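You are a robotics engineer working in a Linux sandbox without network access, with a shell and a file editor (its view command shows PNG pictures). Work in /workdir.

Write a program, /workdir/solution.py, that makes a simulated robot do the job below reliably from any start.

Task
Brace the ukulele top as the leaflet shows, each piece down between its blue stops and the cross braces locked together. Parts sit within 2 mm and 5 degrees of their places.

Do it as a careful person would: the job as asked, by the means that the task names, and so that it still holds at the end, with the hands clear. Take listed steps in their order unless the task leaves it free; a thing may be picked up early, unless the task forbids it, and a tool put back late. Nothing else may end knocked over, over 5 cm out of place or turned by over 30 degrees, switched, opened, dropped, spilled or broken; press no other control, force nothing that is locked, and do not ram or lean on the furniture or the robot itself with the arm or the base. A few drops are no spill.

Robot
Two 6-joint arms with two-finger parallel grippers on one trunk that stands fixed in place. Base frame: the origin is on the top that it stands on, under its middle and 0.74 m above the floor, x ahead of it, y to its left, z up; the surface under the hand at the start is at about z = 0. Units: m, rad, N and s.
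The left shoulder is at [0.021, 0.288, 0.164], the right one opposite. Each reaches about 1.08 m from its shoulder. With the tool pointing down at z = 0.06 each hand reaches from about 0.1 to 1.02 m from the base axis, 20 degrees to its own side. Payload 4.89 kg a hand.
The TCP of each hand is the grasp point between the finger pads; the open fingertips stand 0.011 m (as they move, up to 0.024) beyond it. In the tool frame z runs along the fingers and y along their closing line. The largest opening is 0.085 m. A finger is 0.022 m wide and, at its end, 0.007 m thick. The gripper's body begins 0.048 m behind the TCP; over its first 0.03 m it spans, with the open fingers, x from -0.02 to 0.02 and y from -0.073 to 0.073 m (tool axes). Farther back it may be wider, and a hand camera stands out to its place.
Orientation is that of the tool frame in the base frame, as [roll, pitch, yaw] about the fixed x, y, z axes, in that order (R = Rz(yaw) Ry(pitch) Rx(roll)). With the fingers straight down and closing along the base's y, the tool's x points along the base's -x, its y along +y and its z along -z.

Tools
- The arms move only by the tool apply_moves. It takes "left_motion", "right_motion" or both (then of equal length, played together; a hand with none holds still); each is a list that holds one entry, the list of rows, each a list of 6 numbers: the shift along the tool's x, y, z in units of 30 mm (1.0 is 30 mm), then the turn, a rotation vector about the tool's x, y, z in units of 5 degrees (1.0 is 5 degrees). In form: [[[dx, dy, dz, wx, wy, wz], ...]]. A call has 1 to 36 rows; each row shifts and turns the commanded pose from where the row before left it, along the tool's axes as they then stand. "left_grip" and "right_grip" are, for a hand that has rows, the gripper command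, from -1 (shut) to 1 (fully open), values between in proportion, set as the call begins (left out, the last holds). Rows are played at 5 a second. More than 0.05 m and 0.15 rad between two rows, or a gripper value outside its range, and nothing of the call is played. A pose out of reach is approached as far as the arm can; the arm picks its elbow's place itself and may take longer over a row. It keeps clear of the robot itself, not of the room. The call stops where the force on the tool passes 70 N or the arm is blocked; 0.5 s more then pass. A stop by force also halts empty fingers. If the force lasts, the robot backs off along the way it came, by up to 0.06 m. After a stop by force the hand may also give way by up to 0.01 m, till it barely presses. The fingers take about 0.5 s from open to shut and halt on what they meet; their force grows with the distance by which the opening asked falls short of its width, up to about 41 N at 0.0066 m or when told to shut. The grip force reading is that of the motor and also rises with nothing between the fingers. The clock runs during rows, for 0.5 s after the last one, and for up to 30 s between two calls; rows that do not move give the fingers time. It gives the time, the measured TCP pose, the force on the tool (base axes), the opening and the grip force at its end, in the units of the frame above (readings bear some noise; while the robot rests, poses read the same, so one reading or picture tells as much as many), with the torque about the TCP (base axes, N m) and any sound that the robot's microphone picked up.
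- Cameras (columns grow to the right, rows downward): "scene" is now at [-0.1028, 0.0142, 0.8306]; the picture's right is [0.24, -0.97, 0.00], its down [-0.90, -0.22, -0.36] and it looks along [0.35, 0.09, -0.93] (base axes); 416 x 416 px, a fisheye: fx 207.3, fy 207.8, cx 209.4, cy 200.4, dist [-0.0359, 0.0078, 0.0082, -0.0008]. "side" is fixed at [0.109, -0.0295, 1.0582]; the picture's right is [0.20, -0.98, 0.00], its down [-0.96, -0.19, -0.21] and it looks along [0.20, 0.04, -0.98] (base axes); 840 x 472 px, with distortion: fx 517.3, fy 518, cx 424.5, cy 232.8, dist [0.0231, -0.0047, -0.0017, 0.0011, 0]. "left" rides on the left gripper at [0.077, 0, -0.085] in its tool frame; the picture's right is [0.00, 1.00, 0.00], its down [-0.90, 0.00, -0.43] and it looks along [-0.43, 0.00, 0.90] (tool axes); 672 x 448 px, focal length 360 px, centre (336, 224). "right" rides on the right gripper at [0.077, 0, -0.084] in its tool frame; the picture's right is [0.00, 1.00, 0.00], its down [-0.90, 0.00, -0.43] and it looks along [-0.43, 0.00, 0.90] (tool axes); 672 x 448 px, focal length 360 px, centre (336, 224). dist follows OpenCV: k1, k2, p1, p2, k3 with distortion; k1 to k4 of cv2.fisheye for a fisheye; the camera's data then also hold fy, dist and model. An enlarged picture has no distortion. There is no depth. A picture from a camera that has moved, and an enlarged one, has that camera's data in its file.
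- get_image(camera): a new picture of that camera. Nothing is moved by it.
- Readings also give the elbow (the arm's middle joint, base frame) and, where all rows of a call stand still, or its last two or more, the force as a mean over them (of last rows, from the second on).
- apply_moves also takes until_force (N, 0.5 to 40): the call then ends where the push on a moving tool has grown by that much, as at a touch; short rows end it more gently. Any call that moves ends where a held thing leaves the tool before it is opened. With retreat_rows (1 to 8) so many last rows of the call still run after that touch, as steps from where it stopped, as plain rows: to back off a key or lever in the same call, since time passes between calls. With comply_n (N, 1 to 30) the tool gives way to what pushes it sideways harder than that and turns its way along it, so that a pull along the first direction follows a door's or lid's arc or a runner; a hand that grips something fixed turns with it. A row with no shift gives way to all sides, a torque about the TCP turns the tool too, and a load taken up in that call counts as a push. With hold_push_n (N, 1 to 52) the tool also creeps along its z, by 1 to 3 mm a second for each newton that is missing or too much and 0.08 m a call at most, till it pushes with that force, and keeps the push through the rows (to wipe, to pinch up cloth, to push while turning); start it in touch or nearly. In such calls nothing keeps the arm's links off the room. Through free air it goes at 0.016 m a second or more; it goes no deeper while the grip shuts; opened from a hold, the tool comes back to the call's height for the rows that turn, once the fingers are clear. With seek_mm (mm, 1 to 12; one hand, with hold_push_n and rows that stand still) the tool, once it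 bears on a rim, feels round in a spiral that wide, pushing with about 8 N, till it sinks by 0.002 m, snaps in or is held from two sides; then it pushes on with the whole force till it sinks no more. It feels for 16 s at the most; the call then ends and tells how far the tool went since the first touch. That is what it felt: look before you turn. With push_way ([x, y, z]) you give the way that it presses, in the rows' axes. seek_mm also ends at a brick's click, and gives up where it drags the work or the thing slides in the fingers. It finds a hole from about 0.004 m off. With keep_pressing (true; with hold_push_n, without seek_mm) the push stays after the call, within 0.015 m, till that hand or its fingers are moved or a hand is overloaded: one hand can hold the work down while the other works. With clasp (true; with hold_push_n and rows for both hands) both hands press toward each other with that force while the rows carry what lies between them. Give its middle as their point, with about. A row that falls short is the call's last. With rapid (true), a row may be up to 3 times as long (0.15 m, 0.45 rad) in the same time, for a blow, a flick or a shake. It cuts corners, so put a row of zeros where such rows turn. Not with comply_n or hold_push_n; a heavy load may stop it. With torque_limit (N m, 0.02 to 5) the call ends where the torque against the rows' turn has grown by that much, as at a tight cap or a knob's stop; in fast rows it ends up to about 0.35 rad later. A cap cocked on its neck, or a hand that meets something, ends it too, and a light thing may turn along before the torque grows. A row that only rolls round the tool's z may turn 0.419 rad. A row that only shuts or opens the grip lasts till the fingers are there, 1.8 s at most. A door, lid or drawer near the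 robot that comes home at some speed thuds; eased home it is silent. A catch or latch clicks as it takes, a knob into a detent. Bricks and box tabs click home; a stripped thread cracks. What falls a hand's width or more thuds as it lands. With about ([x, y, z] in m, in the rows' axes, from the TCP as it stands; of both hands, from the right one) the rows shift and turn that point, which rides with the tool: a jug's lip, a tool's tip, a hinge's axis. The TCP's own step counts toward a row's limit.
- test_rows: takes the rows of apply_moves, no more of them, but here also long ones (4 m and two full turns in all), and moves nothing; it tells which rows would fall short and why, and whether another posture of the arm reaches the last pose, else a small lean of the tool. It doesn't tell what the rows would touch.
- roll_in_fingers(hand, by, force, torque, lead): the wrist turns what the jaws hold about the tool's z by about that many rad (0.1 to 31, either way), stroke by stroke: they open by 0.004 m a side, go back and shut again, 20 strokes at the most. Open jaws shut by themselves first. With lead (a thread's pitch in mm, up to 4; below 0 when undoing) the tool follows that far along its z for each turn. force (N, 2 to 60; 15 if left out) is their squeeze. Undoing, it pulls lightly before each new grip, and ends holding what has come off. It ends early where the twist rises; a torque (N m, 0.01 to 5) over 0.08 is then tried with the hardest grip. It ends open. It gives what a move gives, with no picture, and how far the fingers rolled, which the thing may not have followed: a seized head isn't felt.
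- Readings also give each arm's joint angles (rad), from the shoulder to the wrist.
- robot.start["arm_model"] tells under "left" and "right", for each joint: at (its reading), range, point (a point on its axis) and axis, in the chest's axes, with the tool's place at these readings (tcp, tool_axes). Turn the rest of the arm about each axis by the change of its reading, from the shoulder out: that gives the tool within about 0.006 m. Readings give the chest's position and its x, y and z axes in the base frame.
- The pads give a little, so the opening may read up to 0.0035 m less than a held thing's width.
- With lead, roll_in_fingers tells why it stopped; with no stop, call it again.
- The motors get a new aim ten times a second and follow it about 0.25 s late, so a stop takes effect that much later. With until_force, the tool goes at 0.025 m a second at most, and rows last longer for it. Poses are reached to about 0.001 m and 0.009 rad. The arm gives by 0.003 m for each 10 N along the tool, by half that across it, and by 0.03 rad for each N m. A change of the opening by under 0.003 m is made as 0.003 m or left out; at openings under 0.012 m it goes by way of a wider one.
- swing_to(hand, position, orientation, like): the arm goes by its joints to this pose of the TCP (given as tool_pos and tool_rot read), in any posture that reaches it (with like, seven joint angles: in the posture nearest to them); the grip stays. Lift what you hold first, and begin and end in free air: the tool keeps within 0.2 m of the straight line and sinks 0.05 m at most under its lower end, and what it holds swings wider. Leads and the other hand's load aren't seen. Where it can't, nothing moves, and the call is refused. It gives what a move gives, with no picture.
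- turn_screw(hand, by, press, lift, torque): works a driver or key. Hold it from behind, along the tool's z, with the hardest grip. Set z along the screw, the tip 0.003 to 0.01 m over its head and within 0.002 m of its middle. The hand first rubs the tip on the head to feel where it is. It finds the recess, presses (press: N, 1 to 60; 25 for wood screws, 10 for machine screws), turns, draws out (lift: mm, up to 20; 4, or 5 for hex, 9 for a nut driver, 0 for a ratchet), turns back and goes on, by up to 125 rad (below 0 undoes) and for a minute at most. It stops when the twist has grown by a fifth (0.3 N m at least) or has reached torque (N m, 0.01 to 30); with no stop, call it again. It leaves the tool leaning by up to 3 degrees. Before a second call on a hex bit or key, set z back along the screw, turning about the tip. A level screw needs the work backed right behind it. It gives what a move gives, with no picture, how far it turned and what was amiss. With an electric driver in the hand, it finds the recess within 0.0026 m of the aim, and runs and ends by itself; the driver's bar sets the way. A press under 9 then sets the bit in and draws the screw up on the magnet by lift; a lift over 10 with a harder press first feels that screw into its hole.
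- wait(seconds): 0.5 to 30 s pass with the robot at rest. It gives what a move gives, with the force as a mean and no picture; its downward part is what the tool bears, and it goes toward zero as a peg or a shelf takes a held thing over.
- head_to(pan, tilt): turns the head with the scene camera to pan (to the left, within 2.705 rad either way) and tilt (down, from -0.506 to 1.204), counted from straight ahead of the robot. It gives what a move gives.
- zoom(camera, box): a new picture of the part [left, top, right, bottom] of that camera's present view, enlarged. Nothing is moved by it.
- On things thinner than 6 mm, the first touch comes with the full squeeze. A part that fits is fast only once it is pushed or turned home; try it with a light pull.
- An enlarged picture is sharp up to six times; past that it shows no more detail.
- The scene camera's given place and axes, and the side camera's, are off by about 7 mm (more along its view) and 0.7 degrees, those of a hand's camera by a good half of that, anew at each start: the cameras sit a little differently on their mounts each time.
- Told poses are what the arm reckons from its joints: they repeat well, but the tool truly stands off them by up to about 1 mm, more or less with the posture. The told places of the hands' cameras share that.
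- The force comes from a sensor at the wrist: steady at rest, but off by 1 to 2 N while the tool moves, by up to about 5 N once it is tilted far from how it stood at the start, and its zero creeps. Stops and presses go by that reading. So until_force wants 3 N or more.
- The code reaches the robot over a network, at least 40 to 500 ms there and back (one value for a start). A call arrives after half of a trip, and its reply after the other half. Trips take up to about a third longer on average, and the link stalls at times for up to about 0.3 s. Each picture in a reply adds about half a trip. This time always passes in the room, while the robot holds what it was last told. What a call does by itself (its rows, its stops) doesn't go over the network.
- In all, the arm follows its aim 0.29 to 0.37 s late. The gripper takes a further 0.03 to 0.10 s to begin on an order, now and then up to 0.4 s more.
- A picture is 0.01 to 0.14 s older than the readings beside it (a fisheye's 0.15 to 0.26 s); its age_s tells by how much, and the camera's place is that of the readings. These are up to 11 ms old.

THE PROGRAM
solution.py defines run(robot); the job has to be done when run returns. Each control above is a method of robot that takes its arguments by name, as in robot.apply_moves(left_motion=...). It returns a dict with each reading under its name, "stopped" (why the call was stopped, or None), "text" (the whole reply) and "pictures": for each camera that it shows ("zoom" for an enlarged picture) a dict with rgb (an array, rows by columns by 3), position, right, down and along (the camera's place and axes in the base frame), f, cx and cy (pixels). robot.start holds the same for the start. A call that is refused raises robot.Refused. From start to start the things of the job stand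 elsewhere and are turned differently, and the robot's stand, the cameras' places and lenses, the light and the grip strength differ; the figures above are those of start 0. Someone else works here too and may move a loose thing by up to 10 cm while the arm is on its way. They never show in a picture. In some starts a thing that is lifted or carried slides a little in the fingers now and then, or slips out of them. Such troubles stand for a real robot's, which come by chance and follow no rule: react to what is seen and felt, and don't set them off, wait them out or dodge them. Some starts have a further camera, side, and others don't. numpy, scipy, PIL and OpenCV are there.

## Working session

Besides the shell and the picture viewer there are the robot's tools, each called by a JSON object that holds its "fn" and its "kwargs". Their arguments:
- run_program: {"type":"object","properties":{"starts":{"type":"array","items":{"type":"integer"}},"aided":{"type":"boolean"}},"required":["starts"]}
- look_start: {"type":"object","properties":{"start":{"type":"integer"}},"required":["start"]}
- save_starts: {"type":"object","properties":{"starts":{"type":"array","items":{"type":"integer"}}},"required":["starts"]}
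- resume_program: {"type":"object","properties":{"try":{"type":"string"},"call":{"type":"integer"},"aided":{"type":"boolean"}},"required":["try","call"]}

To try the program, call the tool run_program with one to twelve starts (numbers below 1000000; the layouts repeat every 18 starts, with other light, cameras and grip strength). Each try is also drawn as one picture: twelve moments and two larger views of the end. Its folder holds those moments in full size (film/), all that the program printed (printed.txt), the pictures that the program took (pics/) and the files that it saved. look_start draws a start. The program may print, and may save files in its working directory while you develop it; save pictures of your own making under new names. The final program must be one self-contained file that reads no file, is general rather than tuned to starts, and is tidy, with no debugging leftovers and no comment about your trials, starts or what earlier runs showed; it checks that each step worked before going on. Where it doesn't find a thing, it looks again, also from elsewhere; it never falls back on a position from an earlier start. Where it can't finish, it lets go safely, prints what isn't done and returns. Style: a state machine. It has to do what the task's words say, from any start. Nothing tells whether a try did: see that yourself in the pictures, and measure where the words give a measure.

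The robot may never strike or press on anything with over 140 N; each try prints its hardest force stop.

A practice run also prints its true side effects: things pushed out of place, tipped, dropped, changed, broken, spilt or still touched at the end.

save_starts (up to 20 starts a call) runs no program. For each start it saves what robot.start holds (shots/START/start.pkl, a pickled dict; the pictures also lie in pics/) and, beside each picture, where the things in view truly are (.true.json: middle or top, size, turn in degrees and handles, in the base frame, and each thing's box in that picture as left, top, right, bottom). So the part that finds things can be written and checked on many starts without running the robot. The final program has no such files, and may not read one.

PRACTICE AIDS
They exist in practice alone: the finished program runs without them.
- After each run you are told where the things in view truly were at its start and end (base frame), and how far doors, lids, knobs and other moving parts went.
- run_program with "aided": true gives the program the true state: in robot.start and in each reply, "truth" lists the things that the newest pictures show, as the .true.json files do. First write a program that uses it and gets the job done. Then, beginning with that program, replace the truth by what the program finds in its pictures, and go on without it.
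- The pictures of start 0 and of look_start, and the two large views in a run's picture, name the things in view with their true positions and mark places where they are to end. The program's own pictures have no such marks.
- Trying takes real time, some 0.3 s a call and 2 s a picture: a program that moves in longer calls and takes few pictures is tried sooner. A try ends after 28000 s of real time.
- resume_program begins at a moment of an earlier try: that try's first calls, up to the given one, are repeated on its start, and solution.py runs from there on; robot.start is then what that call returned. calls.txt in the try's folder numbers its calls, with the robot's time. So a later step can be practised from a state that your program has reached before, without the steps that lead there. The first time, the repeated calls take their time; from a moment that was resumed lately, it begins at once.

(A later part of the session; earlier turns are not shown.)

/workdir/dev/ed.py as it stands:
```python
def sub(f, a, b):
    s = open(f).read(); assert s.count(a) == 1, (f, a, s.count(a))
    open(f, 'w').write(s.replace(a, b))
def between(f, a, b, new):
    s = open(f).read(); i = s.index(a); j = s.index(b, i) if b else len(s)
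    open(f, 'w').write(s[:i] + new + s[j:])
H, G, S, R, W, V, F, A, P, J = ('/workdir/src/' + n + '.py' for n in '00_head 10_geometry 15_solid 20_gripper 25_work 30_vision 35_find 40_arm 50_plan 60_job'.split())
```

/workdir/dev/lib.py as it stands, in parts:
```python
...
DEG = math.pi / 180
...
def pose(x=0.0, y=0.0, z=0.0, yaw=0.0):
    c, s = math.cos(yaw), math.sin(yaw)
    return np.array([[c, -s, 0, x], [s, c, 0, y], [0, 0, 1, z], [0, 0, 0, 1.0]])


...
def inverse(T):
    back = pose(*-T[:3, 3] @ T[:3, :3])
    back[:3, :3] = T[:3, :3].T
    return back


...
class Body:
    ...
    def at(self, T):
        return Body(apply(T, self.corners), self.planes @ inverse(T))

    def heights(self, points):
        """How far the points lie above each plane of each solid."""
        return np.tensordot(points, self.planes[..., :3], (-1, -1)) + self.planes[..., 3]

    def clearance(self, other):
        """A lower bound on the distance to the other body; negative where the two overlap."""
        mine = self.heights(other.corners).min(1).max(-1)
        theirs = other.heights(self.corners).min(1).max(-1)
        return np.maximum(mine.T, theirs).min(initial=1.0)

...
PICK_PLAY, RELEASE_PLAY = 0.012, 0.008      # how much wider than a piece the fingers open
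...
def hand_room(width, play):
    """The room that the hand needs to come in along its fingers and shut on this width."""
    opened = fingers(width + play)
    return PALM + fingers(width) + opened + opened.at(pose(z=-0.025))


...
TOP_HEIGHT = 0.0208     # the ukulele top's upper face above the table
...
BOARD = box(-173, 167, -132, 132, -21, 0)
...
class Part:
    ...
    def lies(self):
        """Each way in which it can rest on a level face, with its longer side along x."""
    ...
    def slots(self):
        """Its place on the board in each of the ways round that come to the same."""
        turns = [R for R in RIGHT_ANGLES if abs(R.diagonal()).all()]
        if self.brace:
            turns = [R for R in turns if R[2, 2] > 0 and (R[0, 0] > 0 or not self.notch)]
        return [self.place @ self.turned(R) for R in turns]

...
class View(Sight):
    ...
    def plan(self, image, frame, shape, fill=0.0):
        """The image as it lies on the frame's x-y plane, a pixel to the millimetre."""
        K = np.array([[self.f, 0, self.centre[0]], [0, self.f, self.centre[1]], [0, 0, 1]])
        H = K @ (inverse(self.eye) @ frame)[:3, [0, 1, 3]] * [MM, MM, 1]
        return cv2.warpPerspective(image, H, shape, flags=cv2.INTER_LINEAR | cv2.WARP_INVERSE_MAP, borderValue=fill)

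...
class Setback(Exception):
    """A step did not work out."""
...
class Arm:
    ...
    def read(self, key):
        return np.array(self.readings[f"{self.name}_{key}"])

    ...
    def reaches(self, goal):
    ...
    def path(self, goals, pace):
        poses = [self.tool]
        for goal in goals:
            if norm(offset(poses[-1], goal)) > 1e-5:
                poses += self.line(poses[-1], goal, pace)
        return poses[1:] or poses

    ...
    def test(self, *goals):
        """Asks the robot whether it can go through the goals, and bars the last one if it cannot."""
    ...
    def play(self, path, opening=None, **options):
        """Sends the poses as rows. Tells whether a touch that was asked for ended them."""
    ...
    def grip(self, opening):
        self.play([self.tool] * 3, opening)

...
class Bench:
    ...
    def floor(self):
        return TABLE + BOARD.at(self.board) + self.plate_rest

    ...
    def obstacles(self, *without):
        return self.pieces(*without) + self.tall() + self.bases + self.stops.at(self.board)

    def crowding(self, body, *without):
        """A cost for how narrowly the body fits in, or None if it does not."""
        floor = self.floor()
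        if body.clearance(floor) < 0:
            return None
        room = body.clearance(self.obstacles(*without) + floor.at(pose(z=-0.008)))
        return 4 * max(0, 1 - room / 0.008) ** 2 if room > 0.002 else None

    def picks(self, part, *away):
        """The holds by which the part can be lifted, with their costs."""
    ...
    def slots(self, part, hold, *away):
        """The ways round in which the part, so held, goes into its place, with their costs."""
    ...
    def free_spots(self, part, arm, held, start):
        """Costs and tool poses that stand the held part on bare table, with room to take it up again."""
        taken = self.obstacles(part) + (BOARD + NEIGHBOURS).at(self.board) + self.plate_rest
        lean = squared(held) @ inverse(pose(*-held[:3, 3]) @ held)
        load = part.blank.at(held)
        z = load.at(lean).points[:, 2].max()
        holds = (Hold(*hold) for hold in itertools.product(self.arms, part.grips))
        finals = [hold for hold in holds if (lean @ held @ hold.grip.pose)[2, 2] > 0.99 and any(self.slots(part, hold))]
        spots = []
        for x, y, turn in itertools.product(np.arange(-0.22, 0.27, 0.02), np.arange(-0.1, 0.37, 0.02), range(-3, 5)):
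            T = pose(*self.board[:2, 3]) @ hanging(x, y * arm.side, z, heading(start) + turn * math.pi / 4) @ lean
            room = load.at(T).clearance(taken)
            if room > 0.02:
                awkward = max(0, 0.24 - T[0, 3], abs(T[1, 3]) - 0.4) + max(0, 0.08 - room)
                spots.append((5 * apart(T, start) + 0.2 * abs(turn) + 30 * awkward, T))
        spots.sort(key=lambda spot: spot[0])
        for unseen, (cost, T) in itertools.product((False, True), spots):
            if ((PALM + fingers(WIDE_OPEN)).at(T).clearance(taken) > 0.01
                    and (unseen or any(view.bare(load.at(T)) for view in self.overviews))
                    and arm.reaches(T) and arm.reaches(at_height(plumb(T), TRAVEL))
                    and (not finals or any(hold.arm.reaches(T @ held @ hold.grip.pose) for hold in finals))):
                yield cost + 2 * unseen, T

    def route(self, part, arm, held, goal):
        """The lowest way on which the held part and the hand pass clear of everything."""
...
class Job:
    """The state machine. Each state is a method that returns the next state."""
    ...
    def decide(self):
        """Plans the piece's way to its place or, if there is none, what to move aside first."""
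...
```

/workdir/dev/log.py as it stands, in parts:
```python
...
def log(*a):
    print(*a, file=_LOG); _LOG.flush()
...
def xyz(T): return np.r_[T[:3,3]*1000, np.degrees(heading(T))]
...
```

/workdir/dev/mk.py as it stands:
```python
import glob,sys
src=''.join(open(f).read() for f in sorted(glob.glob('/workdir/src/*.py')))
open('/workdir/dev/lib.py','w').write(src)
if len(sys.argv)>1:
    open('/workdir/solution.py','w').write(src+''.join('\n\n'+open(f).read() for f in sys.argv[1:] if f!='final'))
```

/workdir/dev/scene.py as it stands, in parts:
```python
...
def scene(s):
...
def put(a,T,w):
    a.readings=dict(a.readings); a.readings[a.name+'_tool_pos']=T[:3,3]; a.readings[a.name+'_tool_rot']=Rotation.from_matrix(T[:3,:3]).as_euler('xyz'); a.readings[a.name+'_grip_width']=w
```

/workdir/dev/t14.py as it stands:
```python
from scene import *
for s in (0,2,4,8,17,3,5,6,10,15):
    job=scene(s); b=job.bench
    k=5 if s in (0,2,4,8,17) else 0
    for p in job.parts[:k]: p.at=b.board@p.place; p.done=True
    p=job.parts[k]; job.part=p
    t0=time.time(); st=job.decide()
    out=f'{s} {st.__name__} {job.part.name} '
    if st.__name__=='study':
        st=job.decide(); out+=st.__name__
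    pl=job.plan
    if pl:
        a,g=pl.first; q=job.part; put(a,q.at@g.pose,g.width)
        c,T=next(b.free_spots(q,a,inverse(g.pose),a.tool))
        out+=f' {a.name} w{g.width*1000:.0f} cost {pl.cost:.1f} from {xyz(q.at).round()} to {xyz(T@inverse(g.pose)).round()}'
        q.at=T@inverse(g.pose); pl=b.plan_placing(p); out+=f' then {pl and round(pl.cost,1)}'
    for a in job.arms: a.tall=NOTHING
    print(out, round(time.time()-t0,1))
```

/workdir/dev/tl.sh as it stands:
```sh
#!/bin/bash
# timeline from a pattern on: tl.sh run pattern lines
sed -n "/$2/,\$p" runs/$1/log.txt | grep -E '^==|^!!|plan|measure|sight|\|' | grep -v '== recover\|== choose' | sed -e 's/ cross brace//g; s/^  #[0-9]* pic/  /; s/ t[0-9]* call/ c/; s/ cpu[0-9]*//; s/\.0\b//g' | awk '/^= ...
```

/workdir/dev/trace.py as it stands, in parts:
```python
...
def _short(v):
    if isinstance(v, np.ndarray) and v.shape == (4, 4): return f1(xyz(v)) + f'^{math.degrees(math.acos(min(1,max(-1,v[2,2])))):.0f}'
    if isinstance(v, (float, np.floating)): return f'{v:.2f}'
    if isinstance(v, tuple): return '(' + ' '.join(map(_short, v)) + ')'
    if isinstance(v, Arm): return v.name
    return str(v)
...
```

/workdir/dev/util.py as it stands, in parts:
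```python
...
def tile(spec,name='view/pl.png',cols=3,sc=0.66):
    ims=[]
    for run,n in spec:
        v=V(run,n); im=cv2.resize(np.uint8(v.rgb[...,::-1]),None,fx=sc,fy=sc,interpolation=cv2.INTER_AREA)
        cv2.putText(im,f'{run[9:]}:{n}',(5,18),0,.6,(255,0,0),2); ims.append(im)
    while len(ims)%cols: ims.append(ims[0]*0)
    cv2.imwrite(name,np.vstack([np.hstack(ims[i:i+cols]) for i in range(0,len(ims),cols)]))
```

```bash
cd /workdir; cat > dev/t15.py <<'E'
from scene import *
job=scene(10); b=job.bench; p=job.parts[0]
for q in job.parts: print(q.name, xyz(q.at).round())
print(b.board[:3,3])
p.at=pose(.414,.356,0,-92*DEG)
for c,h in sorted(b.picks(p),key=lambda x:x[0])[:8]:
    print(round(c,1),h.arm.name,h.grip.width,xyz(h.grip.pose).round(),xyz(p.at@h.grip.pose).round(),list(b.slots(p,h)).__len__())
for g in p.grips:
    T=p.at@g.pose
    if T[2,2]<-.99 and g.width<.03: print(xyz(g.pose).round(),g.depth,hand_room(g.width,PICK_PLAY).at(T).clearance(b.floor()),hand_room(g.width,PICK_PLAY).at(T).clearance(b.obstacles(p)),job.arms[1].reaches(T))
E
python3 dev/t15.py; bash dev/tl.sh 020_start10 survey 12
```

```text
bridge plate [270. 360.   9. -92.]
lower cross brace [ 320. -108.    0.   -2.]
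upper cross brace [ 327. -193.    0.  -29.]
straight brace [ 532. -156.    0.   14.]
end block [364. 362.   0. -89.]
neck block [334. 472.   0. -15.]
[0.32 0.12 0.02]
2.6 left 0.064 [ 0.  0. 19. 90.] [414. 356.  19.  -2.] 0
2.6 left 0.064 [  0.   0.  19. -90.] [414. 356.  19. 178.] 0
3.6 left 0.064 [ 0.  8. 19. 90.] [422. 356.  19.  -2.] 0
3.6 left 0.064 [ 0. -8. 19. 90.] [406. 356.  19.  -2.] 0
3.6 left 0.064 [  0.  -8.  19. -90.] [406. 356.  19. 178.] 0
3.6 left 0.064 [  0.   8.  19. -90.] [422. 356.  19. 178.] 0
5.5 left 0.064 [ 0.  4. 21. 90.] [418. 356.  21.  -2.] 0
5.5 left 0.064 [  0.   4.  21. -90.] [418. 356.  21. 178.] 0
[ 0.  0. 18.  0.] 0.0101 -0.0051 -0.01613391388890628 True
[ 0.  0. 25.  0.] 0.0038000000000000004 0.0011999999999999997 -0.013578607428906264 True
[ 8.  0. 18.  0.] 0.0101 -0.0051 -0.01613391388890628 True
[ 8.  0. 25.  0.] 0.0038000000000000004 0.0011999999999999997 -0.013578607428906264 True
[-8.  0. 18.  0.] 0.0101 -0.0051 -0.016133913888906226 True
[-8.  0. 25.  0.] 0.0038000000000000004 0.0011999999999999997 -0.013578607428906209 True
[18.  0. 18.  0.] 0.0101 -0.0051 -0.016133913888906337 True
[18.  0. 25.  0.] 0.0038000000000000004 0.0011999999999999997 -0.01357860742890632 True
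[-18.   0.  18.   0.] 0.0101 -0.0051 -0.01613391388890628 True
[-18.   0.  25.   0.] 0.0038000000000000004 0.0011999999999999997 -0.013578607428906264 True
[  0.   0.  18. 180.] 0.0101 -0.0051 -0.016133913888906226 True
[  0.   0.  25. 180.] 0.0038000000000000004 0.0011999999999999997 -0.013578607428906209 True
[ -8.   0.  18. 180.] 0.0101 -0.0051 -0.01613391388890617 True
[ -8.   0.  25. 180.] 0.0038000000000000004 0.0011999999999999997 -0.013578607428906153 True
[  8.   0.  18. 180.] 0.0101 -0.0051 -0.016133913888906226 True
[  8.   0.  25. 180.] 0.0038000000000000004 0.0011999999999999997 -0.013578607428906209 True
[-18.   0.  18. 180.] 0.0101 -0.0051 -0.016133913888906226 True
[-18.   0.  25. 180.] 0.0038000000000000004 0.0011999999999999997 -0.013578607428906209 True
[ 18.   0.  18. 180.] 0.0101 -0.0051 -0.01613391388890628 True
[ 18.   0.  25. 180.] 0.0038000000000000004 0.0011999999999999997 -0.013578607428906264 True

survey bridge c0 ; v001 right | lower ([0.32, -0.108, 0.008], -2, 0) | upper ([0.327, -0.193, 0.008], -29, 0) | strai ([0.532, -0.156, 0.008], 14, 0) | bridg ([0.27, 0. ; sight lower [321.1 -108.2 -0 177.6]^0 ; sight upper [327.5 -194 -0.7 150.5]^3 ; sight straight brace [529 -159 15 13.9]^180 ; sight bridge plate [269.6 360.8 9
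study bridge c29 ; measure bridge plate ([266.9 360.7 8.9 87.7]^0 0.83)
decide bridge c37 ; plan (6.46 left [-11.3 0 27.4 180]^151 24.00 left [-11.3 0 27.4 180]^151 None None)
pick bridge c37 ; SETBACK bridge plate pick it is not where it was seen
search bridge c41
search bridge c41
search bridge c41 ; sight bridge plate [269.3 360.8 9 87.9]^0
study bridge c44 ; measure bridge plate ([267.4 361.1 8.9 87.7]^0 0.84)
decide bridge c52 ; plan (6.46 left [-11.3 0 27.4 180]^151 24.00 left [-11.3 0 27.4 180]^151 None None)
pick bridge c52 ; v017 left | bridg ([0.27, 0.361, 0.012], -93, 0)
set_aside bridge c59
```

```bash
cd /workdir; cat > /tmp/e.py <<'E'
import sys; sys.path.insert(0,'/workdir/dev')
from ed import *
sub(P,'''        spots = []
        for x, y, turn in itertools.product(np.arange(-0.22''','''
        def takes_up(hold, T):
            T = T @ held @ hold.grip.pose
            return hand_room(hold.grip.width, PICK_PLAY).at(T).clearance(taken) > 0.005 and hold.arm.reaches(T)

        spots = []
        for x, y, turn in itertools.product(np.arange(-0.22''')
sub(P,'''(not finals or any(hold.arm.reaches(T @ held @ hold.grip.pose) for hold in finals))):''','''(not finals or any(takes_up(hold, T) for hold in finals))):''')
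E
python3 /tmp/e.py; python3 dev/mk.py; python3 dev/t14.py
cat > dev/t15.py <<'E'
from scene import *
# plate on edge
for s,(x,y,yaw) in ((6,(.45,.25,30)),(6,(.3,.25,90)),(1,(.5,.33,0)),(1,(.368,.116,40)),(7,(.35,.2,120))):
    job=scene(s); b=job.bench; p=job.parts[0]
    lie=[l for l in p.lies() if abs(l[2,2])<.5][0]
    z=TOP_HEIGHT if BOARD.at(b.board).heights(np.array([x,y,.01])).max()<0 else 0
    p.at=pose(x,y,z,yaw*DEG)@lie
    for it in range(4):
        job.part=p; t0=time.time(); st=job.decide(); pl=job.plan
        if st.__name__!='pick': print(s,st.__name__,job.part.name); break
        a,g=pl.first; a2,g2=pl.last
        out=f'{s} z{z} {a.name} w{g.width*1000:.0f} -> {a2.name} w{g2.width*1000:.0f} meet {pl.meeting is not None} slot {pl.slot is not None}'
        if pl.slot is not None: print(out,round(time.time()-t0,1)); break
        put(a2,(p.at if pl.meeting is None else pl.meeting)@g2.pose,g2.width)
        c,T=next(b.free_spots(p,a2,inverse(g2.pose),a2.tool)); p.at=T@inverse(g2.pose)
        print(out,xyz(p.at).round(),p.at[2,:3].round(2),round(time.time()-t0,1))
E
python3 dev/t15.py
```

```text
0 pick neck block  left w28 cost 6.4 from [226. 274.   0. 115.] to [256. 261.   0. 115.] then 1.0 8.2
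2 pick neck block  left w44 cost 7.0 from [262. 446.   0.  69.] to [493. 398.   0.  69.] then 0.5 7.9
4 pick neck block  left w28 cost 9.7 from [225. 319.   0.  19.] to [457. 342.   0.  19.] then 0.3 7.1
8 pick neck block  left w28 cost 6.4 from [212. 248.   0. 115.] to [266. 261.   0. 115.] then 0.5 8.8
17 pick neck block  left w44 cost 6.5 from [ 200.  273.    0. -113.] to [ 443.  348.    0. -113.] then 0.5 8.1
3 study neck block pick left w28 cost 3.9 from [304. 305.   0. -58.] to [588. 346.   0. -13.] then 2.4 12.3
5 study end block pick left w14 cost 2.6 from [441. 333.   0. -87.] to [488. 346.   0. -87.] then 2.4 9.5
6 study end block pick left w14 cost 3.5 from [419. 328.   0. -83.] to [448. 386.   0. -83.] then 2.5 9.8
10 pick bridge plate  left w64 cost 7.7 from [270. 360.   9. -92.] to [455. 393.   0. -47.] then 2.6 40.7
15 pick bridge plate  left w64 cost 15.4 from [ 214.  324.    9. -111.] to [126. 169.   0. 114.] then 2.4 12.5
6 drag bridge plate
6 z0 left w5 -> left w5 meet False slot False [556. 384.  12. 180.] [0. 1. 0.] 6.5
6 z0 left w5 -> right w24 meet True slot True 6.3
1 study end block
1 z0.0208 left w5 -> left w5 meet False slot False [446. 396.  12.  85.] [0. 1. 0.] 18.2
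1 z0.0208 left w5 -> right w24 meet True slot True 5.8
7 z0 left w5 -> left w5 meet False slot False [505. 329.  12. 165.] [0. 1. 0.] 6.4
7 z0 left w5 -> right w24 meet True slot False [ 525. -281.    0.  -45.] [0. 0. 1.] 92.8
7 z0 right w24 -> right w24 meet False slot True 1.2
```

```bash
cd /workdir; sed -i 's/at(T).clearance(taken) > 0.005 and hold.arm.reaches(T)/at(T).clearance(taken) > 0.003 and hold.arm.reaches(T)/' src/50_plan.py; python3 dev/mk.py; sed -i 's/for s in (0,2,4,8,17,3,5,6,10,15)/for s in (10,15)/' dev/t14.py; python3 dev/t14.py; bash dev/tl.sh 022_start15 survey 12; bash dev/tl.sh 024_start15 survey 12
```

```text
10 pick bridge plate  left w64 cost 7.7 from [270. 360.   9. -92.] to [455. 393.   0. -47.] then 2.6 44.5
15 pick bridge plate  left w64 cost 15.4 from [ 214.  324.    9. -111.] to [126. 169.   0. 114.] then 2.4 13.8

survey bridge c0 ; v001 right | lower ([0.147, -0.142, 0.008], 4, 0) | upper ([0.281, -0.188, 0.008], 6, 0) | strai ([0.455, -0.223, 0.008], -65, 0) | bridg ([0.214, 0. ; v003 right | bridgR ([0.214, 0.324, 0.005], -111, 0) ; sight lower [145.7 -141.3 -0 4.1]^0 ; sight upper [281.8 -187.3 -0 5.6]^0 ; sight straight brace [455.8 
study bridge c29 ; measure bridge plate ([212.1 323.3 8.9 69.6]^0 0.81)
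decide bridge c37 ; plan (6.86 left [0 -8.5 15.9 90]^151 64.00 left [0 -8.5 15.9 90]^151 None None)
pick bridge c37
set_aside bridge c45
study bridge c50 ; v014 left | bridg ([0.33, 0.406, 0.003], -88, 0) ; measure bridge plate ([327.3 407.2 -0.1 92.4]^0 1.00)
decide bridge c56 ; plan (2.48 left [0 0 24.8 180]^180 24.00 left [0 0 24.8 180]^180 None [74 0 0 90]^0)
pick bridge c56 ; v017 left | bridg ([0.329, 0.406, 0.003], -88, 0)
seat bridge c63 ; v018 left | bridg ([0.318, -0.008, 0.048], -180, 1)
check bridge c72 ; v019 left | bridg ([0.318, -0.008, 0.023], -180, 0)
study lower c77 ; measure lower ([146.7 -141.7 -0 4.1]^0 1.00) ; SETBACK lower study its notch is not plain to see
```

```bash
cd /workdir; cat > /tmp/e.py <<'E'
import sys; sys.path.insert(0,'/workdir/dev')
from ed import *
sub(P,'''            return hand_room(hold.grip.width, PICK_PLAY).at(T).clearance(taken) > 0.003 and hold.arm.reaches(T)''','''            return self.crowding(hand_room(hold.grip.width, PICK_PLAY).at(T), part) is not None and hold.arm.reaches(T)''')
E
python3 /tmp/e.py; python3 dev/mk.py; python3 dev/t14.py
cat > dev/drop.py <<'E'
import random as _rnd
_carry = Job.carry; _dropped = collections.Counter(); _R = []
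def _carry2(self, goal):
    if not _R: _R.append(_rnd.Random(int(self.arms[0].home[0,3]*1e4) + int(self.arms[1].first_picture['rgb'].sum() % 100000)))
    if _dropped[self.part.name] >= 1 or self.plan.slot is None or self.plan.meeting is not None or _R[0].random() < 0.15: return _carry(self, goal)
    _dropped[self.part.name] += 1; arm = self.arm
    goals = self.bench.route(self.part, arm, self.held, goal); arm.test(*goals)
    path = arm.path(goals, 0.02); k = int(_R[0].uniform(0.4, 0.95) * len(path))
    arm.play(path[:k]); log('!! FORCED DROP', self.part.name, _short(arm.tool))
    arm.play((path[k:] + [path[-1]] * 4)[:4], arm.opening + 0.005); arm.grip(0.0)
    raise Setback('forced drop')
Job.carry = _carry2
E
python3 dev/mk.py dev/log.py dev/trace.py dev/drop.py; rm -rf runs/017* runs/018*
```

```text
10 pick bridge plate  left w64 cost 7.7 from [270. 360.   9. -92.] to [455. 393.   0. -47.] then 2.6 47.2
15 pick bridge plate  left w64 cost 11.9 from [ 214.  324.    9. -111.] to [341. 414.   0. 159.] then 2.7 15.6
```

{"fn": "run_program", "kwargs": {"starts": [0,2,5,6,7]}}

```text
start 0: the program ran to its end; ended at 1109 s after 502 calls; force stops 0; side effects: none; picture: runs/028_start0/film.png
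truly, at the start (base frame, m): lower cross brace middle [0.279, -0.179, 0.008], turned -3.0 degrees; upper cross brace middle [0.25, -0.283, 0.008], turned -17.0 degrees; straight brace middle [0.514, -0.248, 0.008], turned -68.0 degrees; bridge plate middle [0.327, 0.303, 0.012], turned -84.0 degrees; ukulele neck block middle [0.226, 0.274, 0.026], turned 115.0 degrees; ukulele end block middle [0.417, 0.282, 0.029], turned -70.0 degrees; leaflet middle [0.582, 0.081, 0.133], turned -88.0 degrees; bridge plate rest middle [0.327, 0.303, 0.005], turned -84.0 degrees; wing nut middle [0.368, -0.39, 0.009], turned -54.0 degrees; wing nut middle [0.318, -0.39, 0.009], turned -66.0 degrees
truly, at the end (base frame, m): 
bridge plate, seat: forced drop
lower cross brace, seat: forced drop
upper cross brace, seat: forced drop
straight brace, seat: forced drop
straight brace, pick: it does not sit right in the fingers
end block, seat: forced drop
neck block, seat: forced drop
neck block, recover: stopped in row 4 (left hand): the held thing left the tool; the commanded pose is now the measured one
The top is braced.

start 2: the program ran to its end; ended at 1413 s after 577 calls; force stops 0; side effects: none; picture: runs/028_start2/film.png
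truly, at the start (base frame, m): lower cross brace middle [0.202, -0.083, 0.008], turned -17.0 degrees; upper cross brace middle [0.256, -0.165, 0.008], turned -17.0 degrees; straight brace middle [0.383, -0.142, 0.008], turned -81.0 degrees; bridge plate middle [0.38, 0.383, 0.012], turned -108.0 degrees; ukulele neck block middle [0.262, 0.446, 0.026], turned 69.0 degrees; ukulele end block middle [0.499, 0.358, 0.029], turned -129.0 degrees; bridge plate rest middle [0.38, 0.383, 0.005], turned -108.0 degrees; leaflet middle [0.601, 0.089, 0.133], turned -93.0 degrees; wing nut middle [0.368, -0.29, 0.009], turned -54.0 degrees; wing nut middle [0.318, -0.29, 0.009], turned -66.0 degrees; leaflet middle [0.397, 0.82, 0.133], turned -90.0 degrees; scrap tray middle [0.203, 0.57, 0.015], turned -90.0 degrees; wing nut middle [0.268, -0.29, 0.009], turned -78.0 degrees
truly, at the end (base frame, m): 
bridge plate, seat: forced drop
lower cross brace, seat: forced drop
lower cross brace, study: its notch is not plain to see
upper cross brace, seat: forced drop
straight brace, seat: forced drop
straight brace, drag: there is no room to take hold of it
straight brace, drag: there is no room to take hold of it
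straight brace, drag: there is no room to take hold of it
straight brace, pick: the fingers did not shut on it
end block, seat: forced drop
neck block, seat: forced drop
The top is braced.

start 5: the program ran to its end; ended at 1575 s after 585 calls; force stops 0; side effects: none; picture: runs/028_start5/film.png
truly, at the start (base frame, m): lower cross brace middle [0.315, -0.138, 0.008], turned 3.0 degrees; upper cross brace middle [0.377, -0.242, 0.008], turned -25.0 degrees; straight brace middle [0.538, -0.175, 0.008], turned 57.0 degrees; bridge plate middle [0.39, 0.313, 0.012], turned -74.0 degrees; ukulele neck block middle [0.116, 0.153, 0.026], turned 120.0 degrees; ukulele end block middle [0.442, 0.333, 0.029], turned -87.0 degrees; leaflet middle [0.667, 0.125, 0.133], turned -95.0 degrees; wing nut middle [0.418, -0.34, 0.009], turned -54.0 degrees; bridge plate rest middle [0.39, 0.313, 0.005], turned -74.0 degrees; wing nut middle [0.368, -0.34, 0.009], turned -66.0 degrees; drilled fretboard middle [0.528, -0.57, 0.015], turned -90.0 degrees; wing nut middle [0.318, -0.34, 0.009], turned -78.0 degrees; fretboard rest middle [0.503, -0.57, 0.006], turned -90.0 degrees; truss rod middle [0.465, -0.57, 0.017], turned -90.0 degrees
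truly, at the end (base frame, m): lower cross brace middle [0.384, 0.05, 0.029], turned -45.0 degrees; upper cross brace middle [0.351, 0.05, 0.029], turned -135.0 degrees; straight brace middle [0.368, 0.168, 0.028], turned 0.0 degrees; bridge plate middle [0.368, -0.008, 0.023], turned 0.0 degrees; ukulele neck block middle [0.368, 0.21, 0.047], turned 0.0 degrees; ukulele end block middle [0.368, -0.076, 0.05], turned -180.0 degrees; truss rod middle [0.465, -0.57, 0.017], turned -90.0 degrees; drilled fretboard middle [0.528, -0.57, 0.015], turned -90.0 degrees; fretboard rest middle [0.503, -0.57, 0.006], turned -90.0 degrees; wing nut middle [0.418, -0.34, 0.009], turned -54.0 degrees; leaflet middle [0.447, 0.77, 0.133], turned -90.0 degrees; wing nut middle [0.368, -0.34, 0.009], turned -66.0 degrees; scrap tray middle [0.253, 0.52, 0.015], turned -90.0 degrees; bridge plate rest middle [0.39, 0.313, 0.005], turned -74.0 degrees; wing nut middle [0.318, -0.34, 0.009], turned -78.0 degrees; wing nut middle [0.268, -0.34, 0.009], turned -90.0 degrees
bridge plate, seat: forced drop
lower cross brace, seat: forced drop
lower cross brace, study: its notch is not plain to see
upper cross brace, seat: forced drop
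straight brace, seat: forced drop
neck block, seat: forced drop
neck block, pick: the fingers did not shut on it
The top is braced.

start 6: the program ran to its end; ended at 1634 s after 629 calls; force stops 0; side effects: none; picture: runs/028_start6/film.png
truly, at the start (base frame, m): lower cross brace middle [0.306, -0.157, 0.008], turned -6.0 degrees; upper cross brace middle [0.395, -0.22, 0.008], turned -16.0 degrees; straight brace middle [0.534, -0.115, 0.008], turned -91.0 degrees; bridge plate middle [0.366, 0.324, 0.012], turned -96.0 degrees; ukulele neck block middle [0.502, 0.29, 0.026], turned 167.0 degrees; ukulele end block middle [0.419, 0.328, 0.029], turned -83.0 degrees; leaflet middle [0.686, 0.084, 0.133], turned -91.0 degrees; bridge plate rest middle [0.366, 0.324, 0.005], turned -96.0 degrees; wing nut middle [0.418, -0.34, 0.009], turned -54.0 degrees; wing nut middle [0.368, -0.34, 0.009], turned -66.0 degrees; wing nut middle [0.318, -0.34, 0.009], turned -78.0 degrees
truly, at the end (base frame, m): lower cross brace middle [0.385, 0.05, 0.029], turned -45.0 degrees; upper cross brace middle [0.352, 0.05, 0.029], turned -135.0 degrees; straight brace middle [0.368, 0.168, 0.028], turned -180.0 degrees; bridge plate middle [0.368, -0.008, 0.023], turned 0.0 degrees; ukulele neck block middle [0.368, 0.21, 0.047], turned 0.0 degrees; ukulele end block middle [0.368, -0.076, 0.05], turned -180.0 degrees; truss rod middle [0.465, -0.57, 0.017], turned -90.0 degrees; drilled fretboard middle [0.528, -0.57, 0.015], turned -90.0 degrees; fretboard rest middle [0.503, -0.57, 0.006], turned -90.0 degrees; wing nut middle [0.418, -0.34, 0.009], turned -54.0 degrees; leaflet middle [0.447, 0.77, 0.133], turned -90.0 degrees; wing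 nut middle [0.368, -0.34, 0.009], turned -66.0 degrees; scrap tray middle [0.253, 0.52, 0.015], turned -90.0 degrees; bridge plate rest middle [0.366, 0.324, 0.005], turned -96.0 degrees; wing nut middle [0.318, -0.34, 0.009], turned -78.0 degrees; wing nut middle [0.268, -0.34, 0.009], turned -90.0 degrees
bridge plate, seat: forced drop
bridge plate, seat: stopped in row 8 (left hand): the held thing left the tool; the commanded pose is now the measured one
lower cross brace, seat: forced drop
upper cross brace, seat: forced drop
straight brace, seat: forced drop
straight brace, set_aside: stopped in row 14 (left hand): the held thing left the tool; the commanded pose is now the measured one
end block, seat: forced drop
neck block, seat: forced drop
The top is braced.

start 7: the program ran to its end; ended at 1357 s after 553 calls; force stops 0; side effects: none; picture: runs/028_start7/film.png
truly, at the start (base frame, m): lower cross brace middle [0.357, -0.187, 0.008], turned -7.0 degrees; upper cross brace middle [0.348, -0.252, 0.008], turned -2.0 degrees; straight brace middle [0.6, -0.268, 0.008], turned 120.0 degrees; bridge plate middle [0.313, 0.297, 0.012], turned -68.0 degrees; ukulele neck block middle [0.247, 0.249, 0.026], turned -58.0 degrees; ukulele end block middle [0.424, 0.253, 0.029], turned -97.0 degrees; leaflet middle [0.66, 0.028, 0.133], turned -96.0 degrees; wing nut middle [0.418, -0.39, 0.009], turned -54.0 degrees; wing nut middle [0.368, -0.39, 0.009], turned -66.0 degrees; bridge plate rest middle [0.313, 0.297, 0.005], turned -68.0 degrees; wing nut middle [0.318, -0.39, 0.009], turned -78.0 degrees; wing nut middle [0.268, -0.39, 0.009], turned -90.0 degrees; drilled fretboard middle [0.528, -0.62, 0.015], turned -90.0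 degrees
truly, at the end (base frame, m): lower cross brace middle [0.385, -0.001, 0.029], turned -45.0 degrees; upper cross brace middle [0.352, -0.001, 0.029], turned -135.0 degrees; straight brace middle [0.368, 0.118, 0.028], turned -180.0 degrees; bridge plate middle [0.368, -0.058, 0.023], turned 0.0 degrees; ukulele neck block middle [0.368, 0.16, 0.047], turned 0.0 degrees; ukulele end block middle [0.368, -0.126, 0.05], turned 0.0 degrees; leaflet middle [0.447, 0.72, 0.133], turned -90.0 degrees; truss rod middle [0.465, -0.62, 0.017], turned -90.0 degrees; wing nut middle [0.418, -0.39, 0.009], turned -54.0 degrees; drilled fretboard middle [0.528, -0.62, 0.015], turned -90.0 degrees; wing nut middle [0.368, -0.39, 0.009], turned -66.0 degrees; fretboard rest middle [0.503, -0.62, 0.006], turned -90.0 degrees; wing nut middle [0.318, -0.39, 0.009], turned -78.0 degrees; scrap tray middle [0.253, 0.47, 0.015], turned -90.0 degrees; wing nut middle [0.268, -0.39, 0.009], turned -90.0 degrees; bridge plate rest middle [0.313, 0.297, 0.005], turned -68.0 degrees
bridge plate, seat: forced drop
upper cross brace, seat: forced drop
straight brace, pick: the fingers did not shut on it
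straight brace, seat: forced drop
straight brace, hand_over: it does not sit right in the fingers
end block, seat: forced drop
neck block, seat: forced drop
The top is braced.
```

```bash
cd /workdir; grep -h 'FORCE ' runs/028*/log.txt; tail -n 12 runs/028_start0/log.txt | cut -c1-200; bash dev/tl.sh 028_start2 'FORCED DROP straight' 30 400
```

```text
    fit stop [0.2 0.4 -0.1 -0.0 0.0 0.0] 0.98
    fit spruce [0.3 -0.0 0.0 0.0 -0.0 -0.2] 0.98
    fit stop [0.2 0.4 -0.1 -0.0 0.0 0.0] 0.98
    fit spruce [-0.2 -0.2 -0.0 0.0 0.0 0.1] 1.00
    fit stop [0.2 0.4 -0.1 -0.0 0.0 0.0] 0.98
    fit mahogany [-0.4 0.3 -0.0 0.0 0.0 -0.1] 1.00
    fit stop [0.2 0.4 -0.1 -0.0 0.0 0.0] 0.98
    fit mahogany [-0.1 -0.2 -0.0 0.0 -0.0 -0.0] 0.97
== finish neck block t1101 call499 cpu116
  #500 t1104 l [317.4 -23.7 309.5 -90.2] e[-0.4 0.5 0.6 0.1 0.1 0.0] F[-0.3 -0.7 -0.4] M[0.9 -0.5 0.0] w36.8 g0 
  #502 t1109 l [450.6 500.1 359.6 179.9] e[-0.6 0.1 0.4 -0.1 0.1 0.1] F[-0.2 -0.7 0.2] M[1.0 -0.2 0.0] w36.8 g0 
END [True, True, True, True, True, True] t1109 calls502 cpu116
 ; FORCED DROP straight brace [354.8 11 79.5 -46.7]^180 ; SETBACK straight brace seat forced drop
search straight c285 ; sight straight brace [351.1 23.3 27.1 149.8]^26
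study straight c288 ; measure straight brace ([346.2 23.3 24.9 149.8]^90 0.91)
decide straight c294
drag straight c294 ; SETBACK straight brace drag there is no room to take hold of it
search straight c294 ; sight straight brace None
search straight c297 ; sight straight brace [350.1 26.5 40.9 151]^174
study straight c300 ; measure straight brace ([349.1 20.6 24.9 149.8]^90 1.00)
decide straight c306
drag straight c306 ; SETBACK straight brace drag there is no room to take hold of it
search straight c306 ; sight straight brace None
search straight c309 ; sight straight brace [350.3 26.4 42.3 150.7]^166
study straight c312 ; measure straight brace ([348.4 21.3 24.9 150]^90 1.00)
decide straight c318
drag straight c318 ; SETBACK straight brace drag there is no room to take hold of it
search straight c318 ; sight straight brace [351 24.6 30 149.4]^19
study straight c321 ; measure straight brace ([347.2 22.6 30 149.8]^97 1.00)
decide straight c327
drag straight c327
search straight c337 ; sight straight brace [344.3 9.4 24.8 148.7]^90
study straight c340 ; measure straight brace ([342.3 10.4 24.8 148.7]^90 0.90)
decide straight c348 ; plan (3.85 right [-18 21.5 7.5 180]^90 15.00 right [-18 21.5 7.5 180]^90 None None)
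pick straight c348
set_aside straight c356
study straight c361 ; measure straight brace ([318 -161.9 4 149.8]^90 1.00)
decide straight c369 ; plan (2.15 right [18 21.5 7.5 0]^90 15.00 left [-30 0 27 180]^180 [330 -105.3 104.7 180]^45 [-102 0 0 -90]^0)
pick straight c369 ; SETBACK straight brace pick the fingers did not shut on it
search straight c377 ; sight straight brace [333.3 -235 4 151.9]^90
study straight c380 ; measure straight brace ([332.1 -232.5 4 152.1]^90 1.00)
decide straight c387 ; plan (2.15 right [18 21.5 7.5 0]^90 15.00 left [-30 0 27 180]^180 [330 -105.3 104.7 180]^45 [-102 0 0 -90]^0)
```

View /workdir/runs/028_start2/film.png

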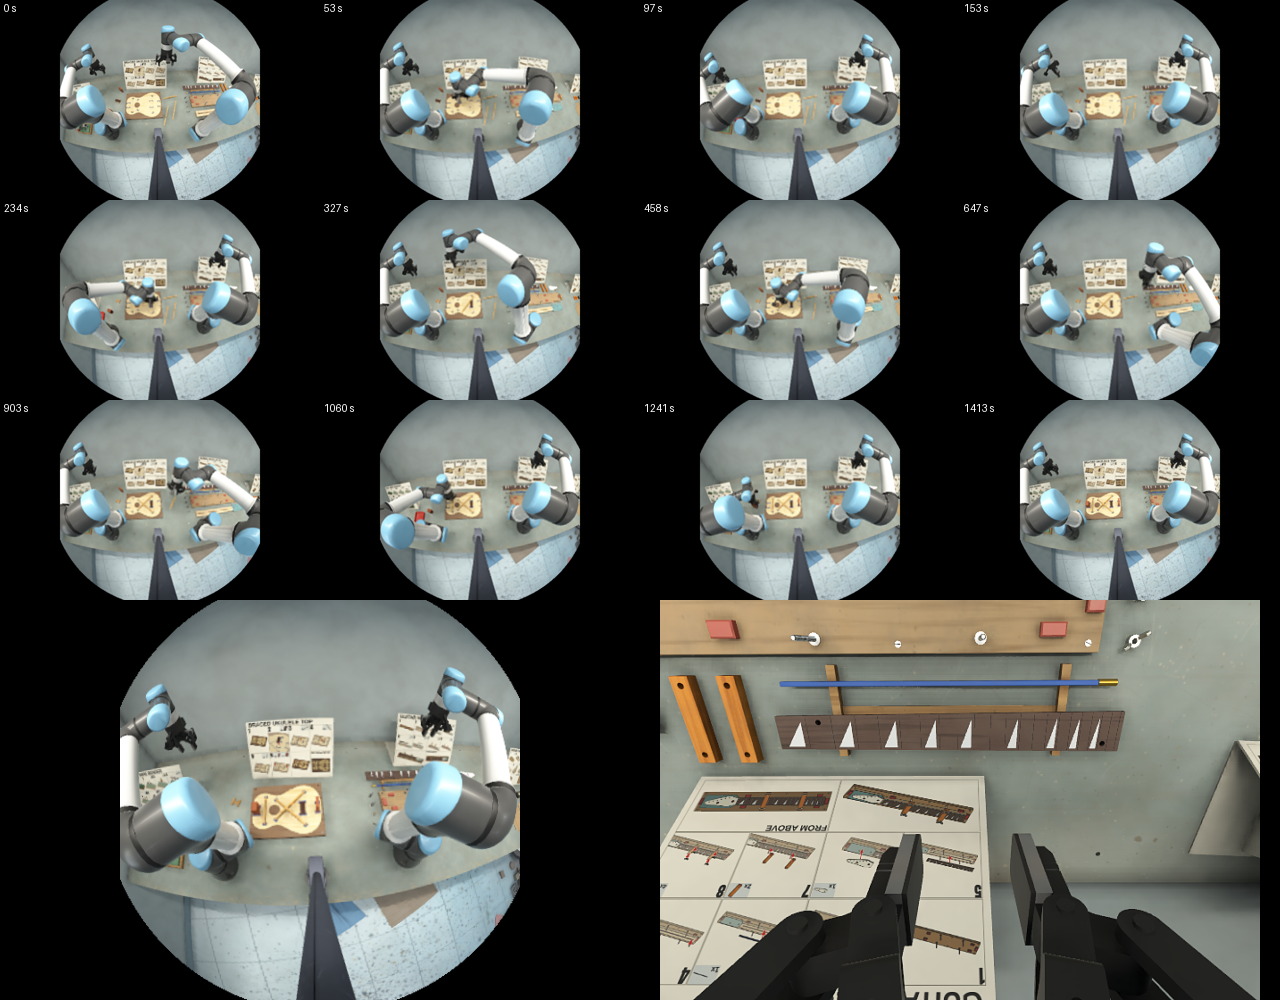

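```bash
cd /workdir; ls runs/028_start0/pics | tail -4; ls runs/028_start0/v*.pkl | tail -1;  ls runs/028_start2/v*.pkl | tail -1; ls view | head -40; cd dev; python3 - <<'E'
import os; os.chdir('/workdir')
from util import *
import glob
spec=[]
for r in ('028_start0','028_start2'):
    n=int(sorted(glob.glob(f'runs/{r}/v*.pkl'))[-1][-7:-4]); spec.append((r,n))
spec+= [('028_start0',3),('028_start2',3)]
tile(spec,cols=2,sc=1.0)
E
```

```text
547_left.json
547_left.png
551_left.json
551_left.png
runs/028_start0/v108.pkl
runs/028_start2/v133.pkl
a.png
b.png
last1.png
pl.png
scenes.png
sides0.png
sides1.png
sides2.pngTraceback (most recent call last):
  File "<stdin>", line 2, in <module>
ModuleNotFoundError: No module named 'util'
```

View /workdir/view/pl.png

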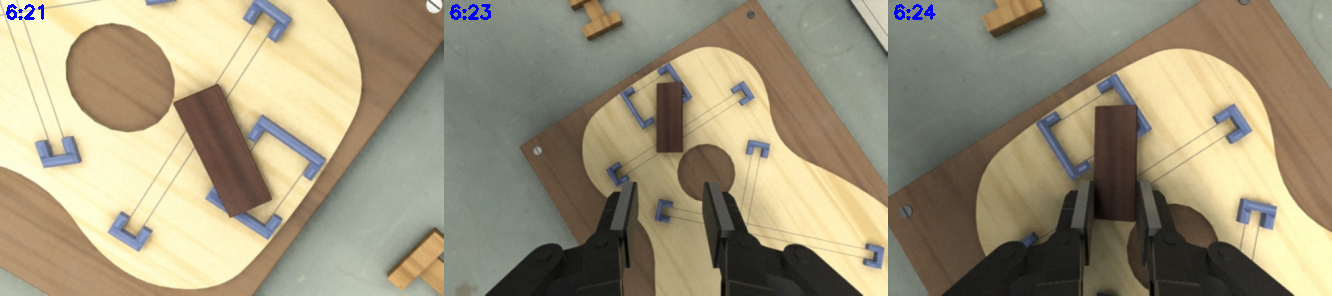

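```bash
cd /workdir; cat > dev/last.py <<'E'
from util import *
import glob
spec=[]
for r in ('028_start0','028_start2'):
    n=int(sorted(glob.glob(f'runs/{r}/v*.pkl'))[-1][-7:-4]); spec.append((r,n))
spec+= [('028_start0',3),('028_start2',3)]
tile(spec,cols=2,sc=1.0)
E
python3 dev/last.py
```

```text
(no output)
```

View /workdir/view/pl.png

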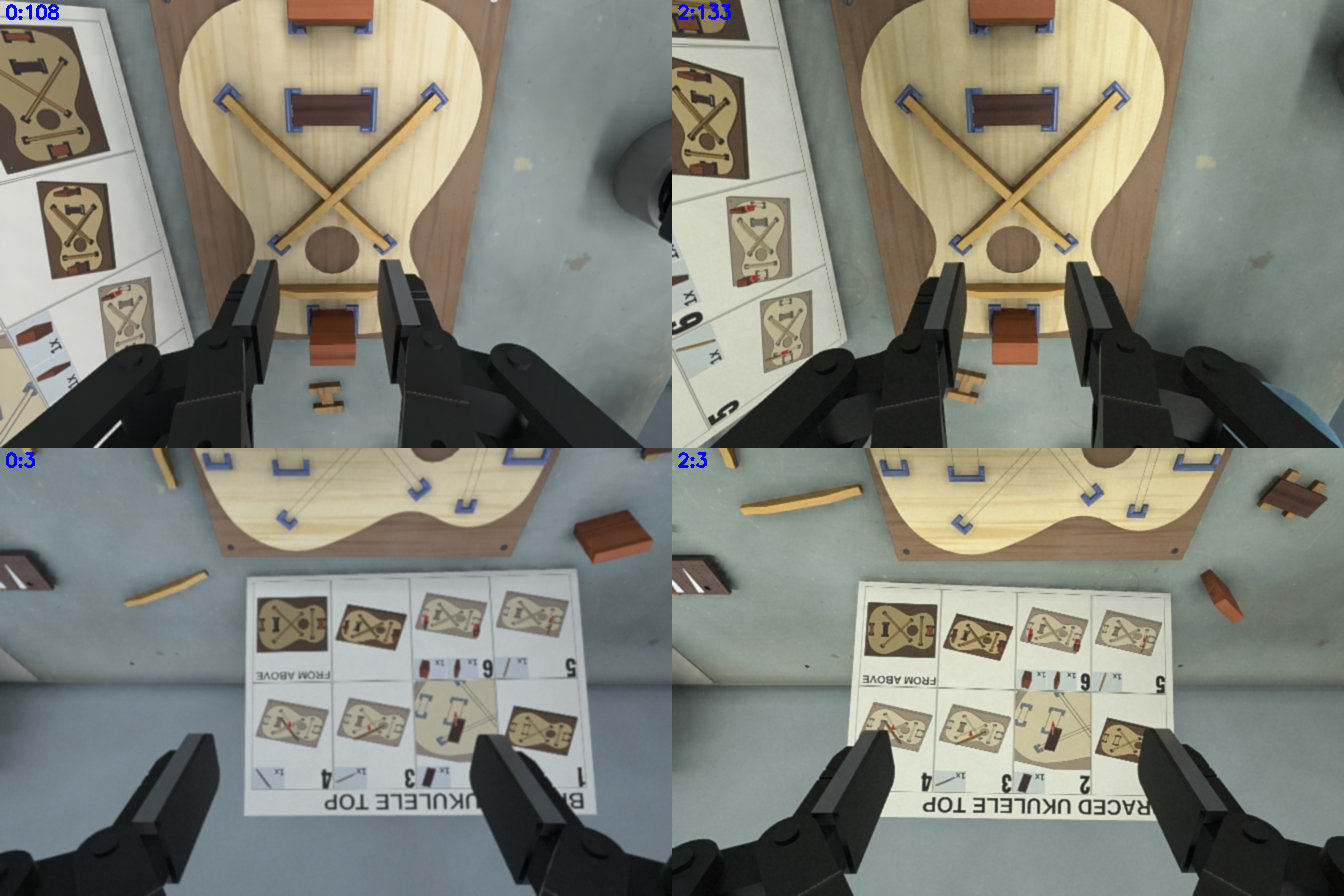

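```bash
cd /workdir; awk 'length>120{print FILENAME":"FNR": "length}' src/*.py; python3 -m pyflakes dev/lib.py 2>&1 | head; python3 - <<'E'
import re,ast,collections
s=open('/workdir/dev/lib.py').read(); t=ast.parse(s)
names=collections.Counter(re.findall(r'[A-Za-z_]\w*',s))
for n in ast.walk(t):
    if isinstance(n,(ast.FunctionDef,ast.ClassDef)) and names[n.name]<2: print('unused',n.name)
    if isinstance(n,ast.Name) and isinstance(n.ctx,ast.Store) and names[n.id]<2: print('unused var',n.id)
    if isinstance(n,ast.Attribute) and isinstance(n.ctx,ast.Store) and names[n.attr]<2: print('unused attr',n.attr)
E
```

```text
src/35_find.py:15: 121
src/50_plan.py:50: 128
src/60_job.py:69: 136
src/60_job.py:301: 125
python3.13: No module named pyflakes
unused __add__
unused attr __doc__
unused var labels
```

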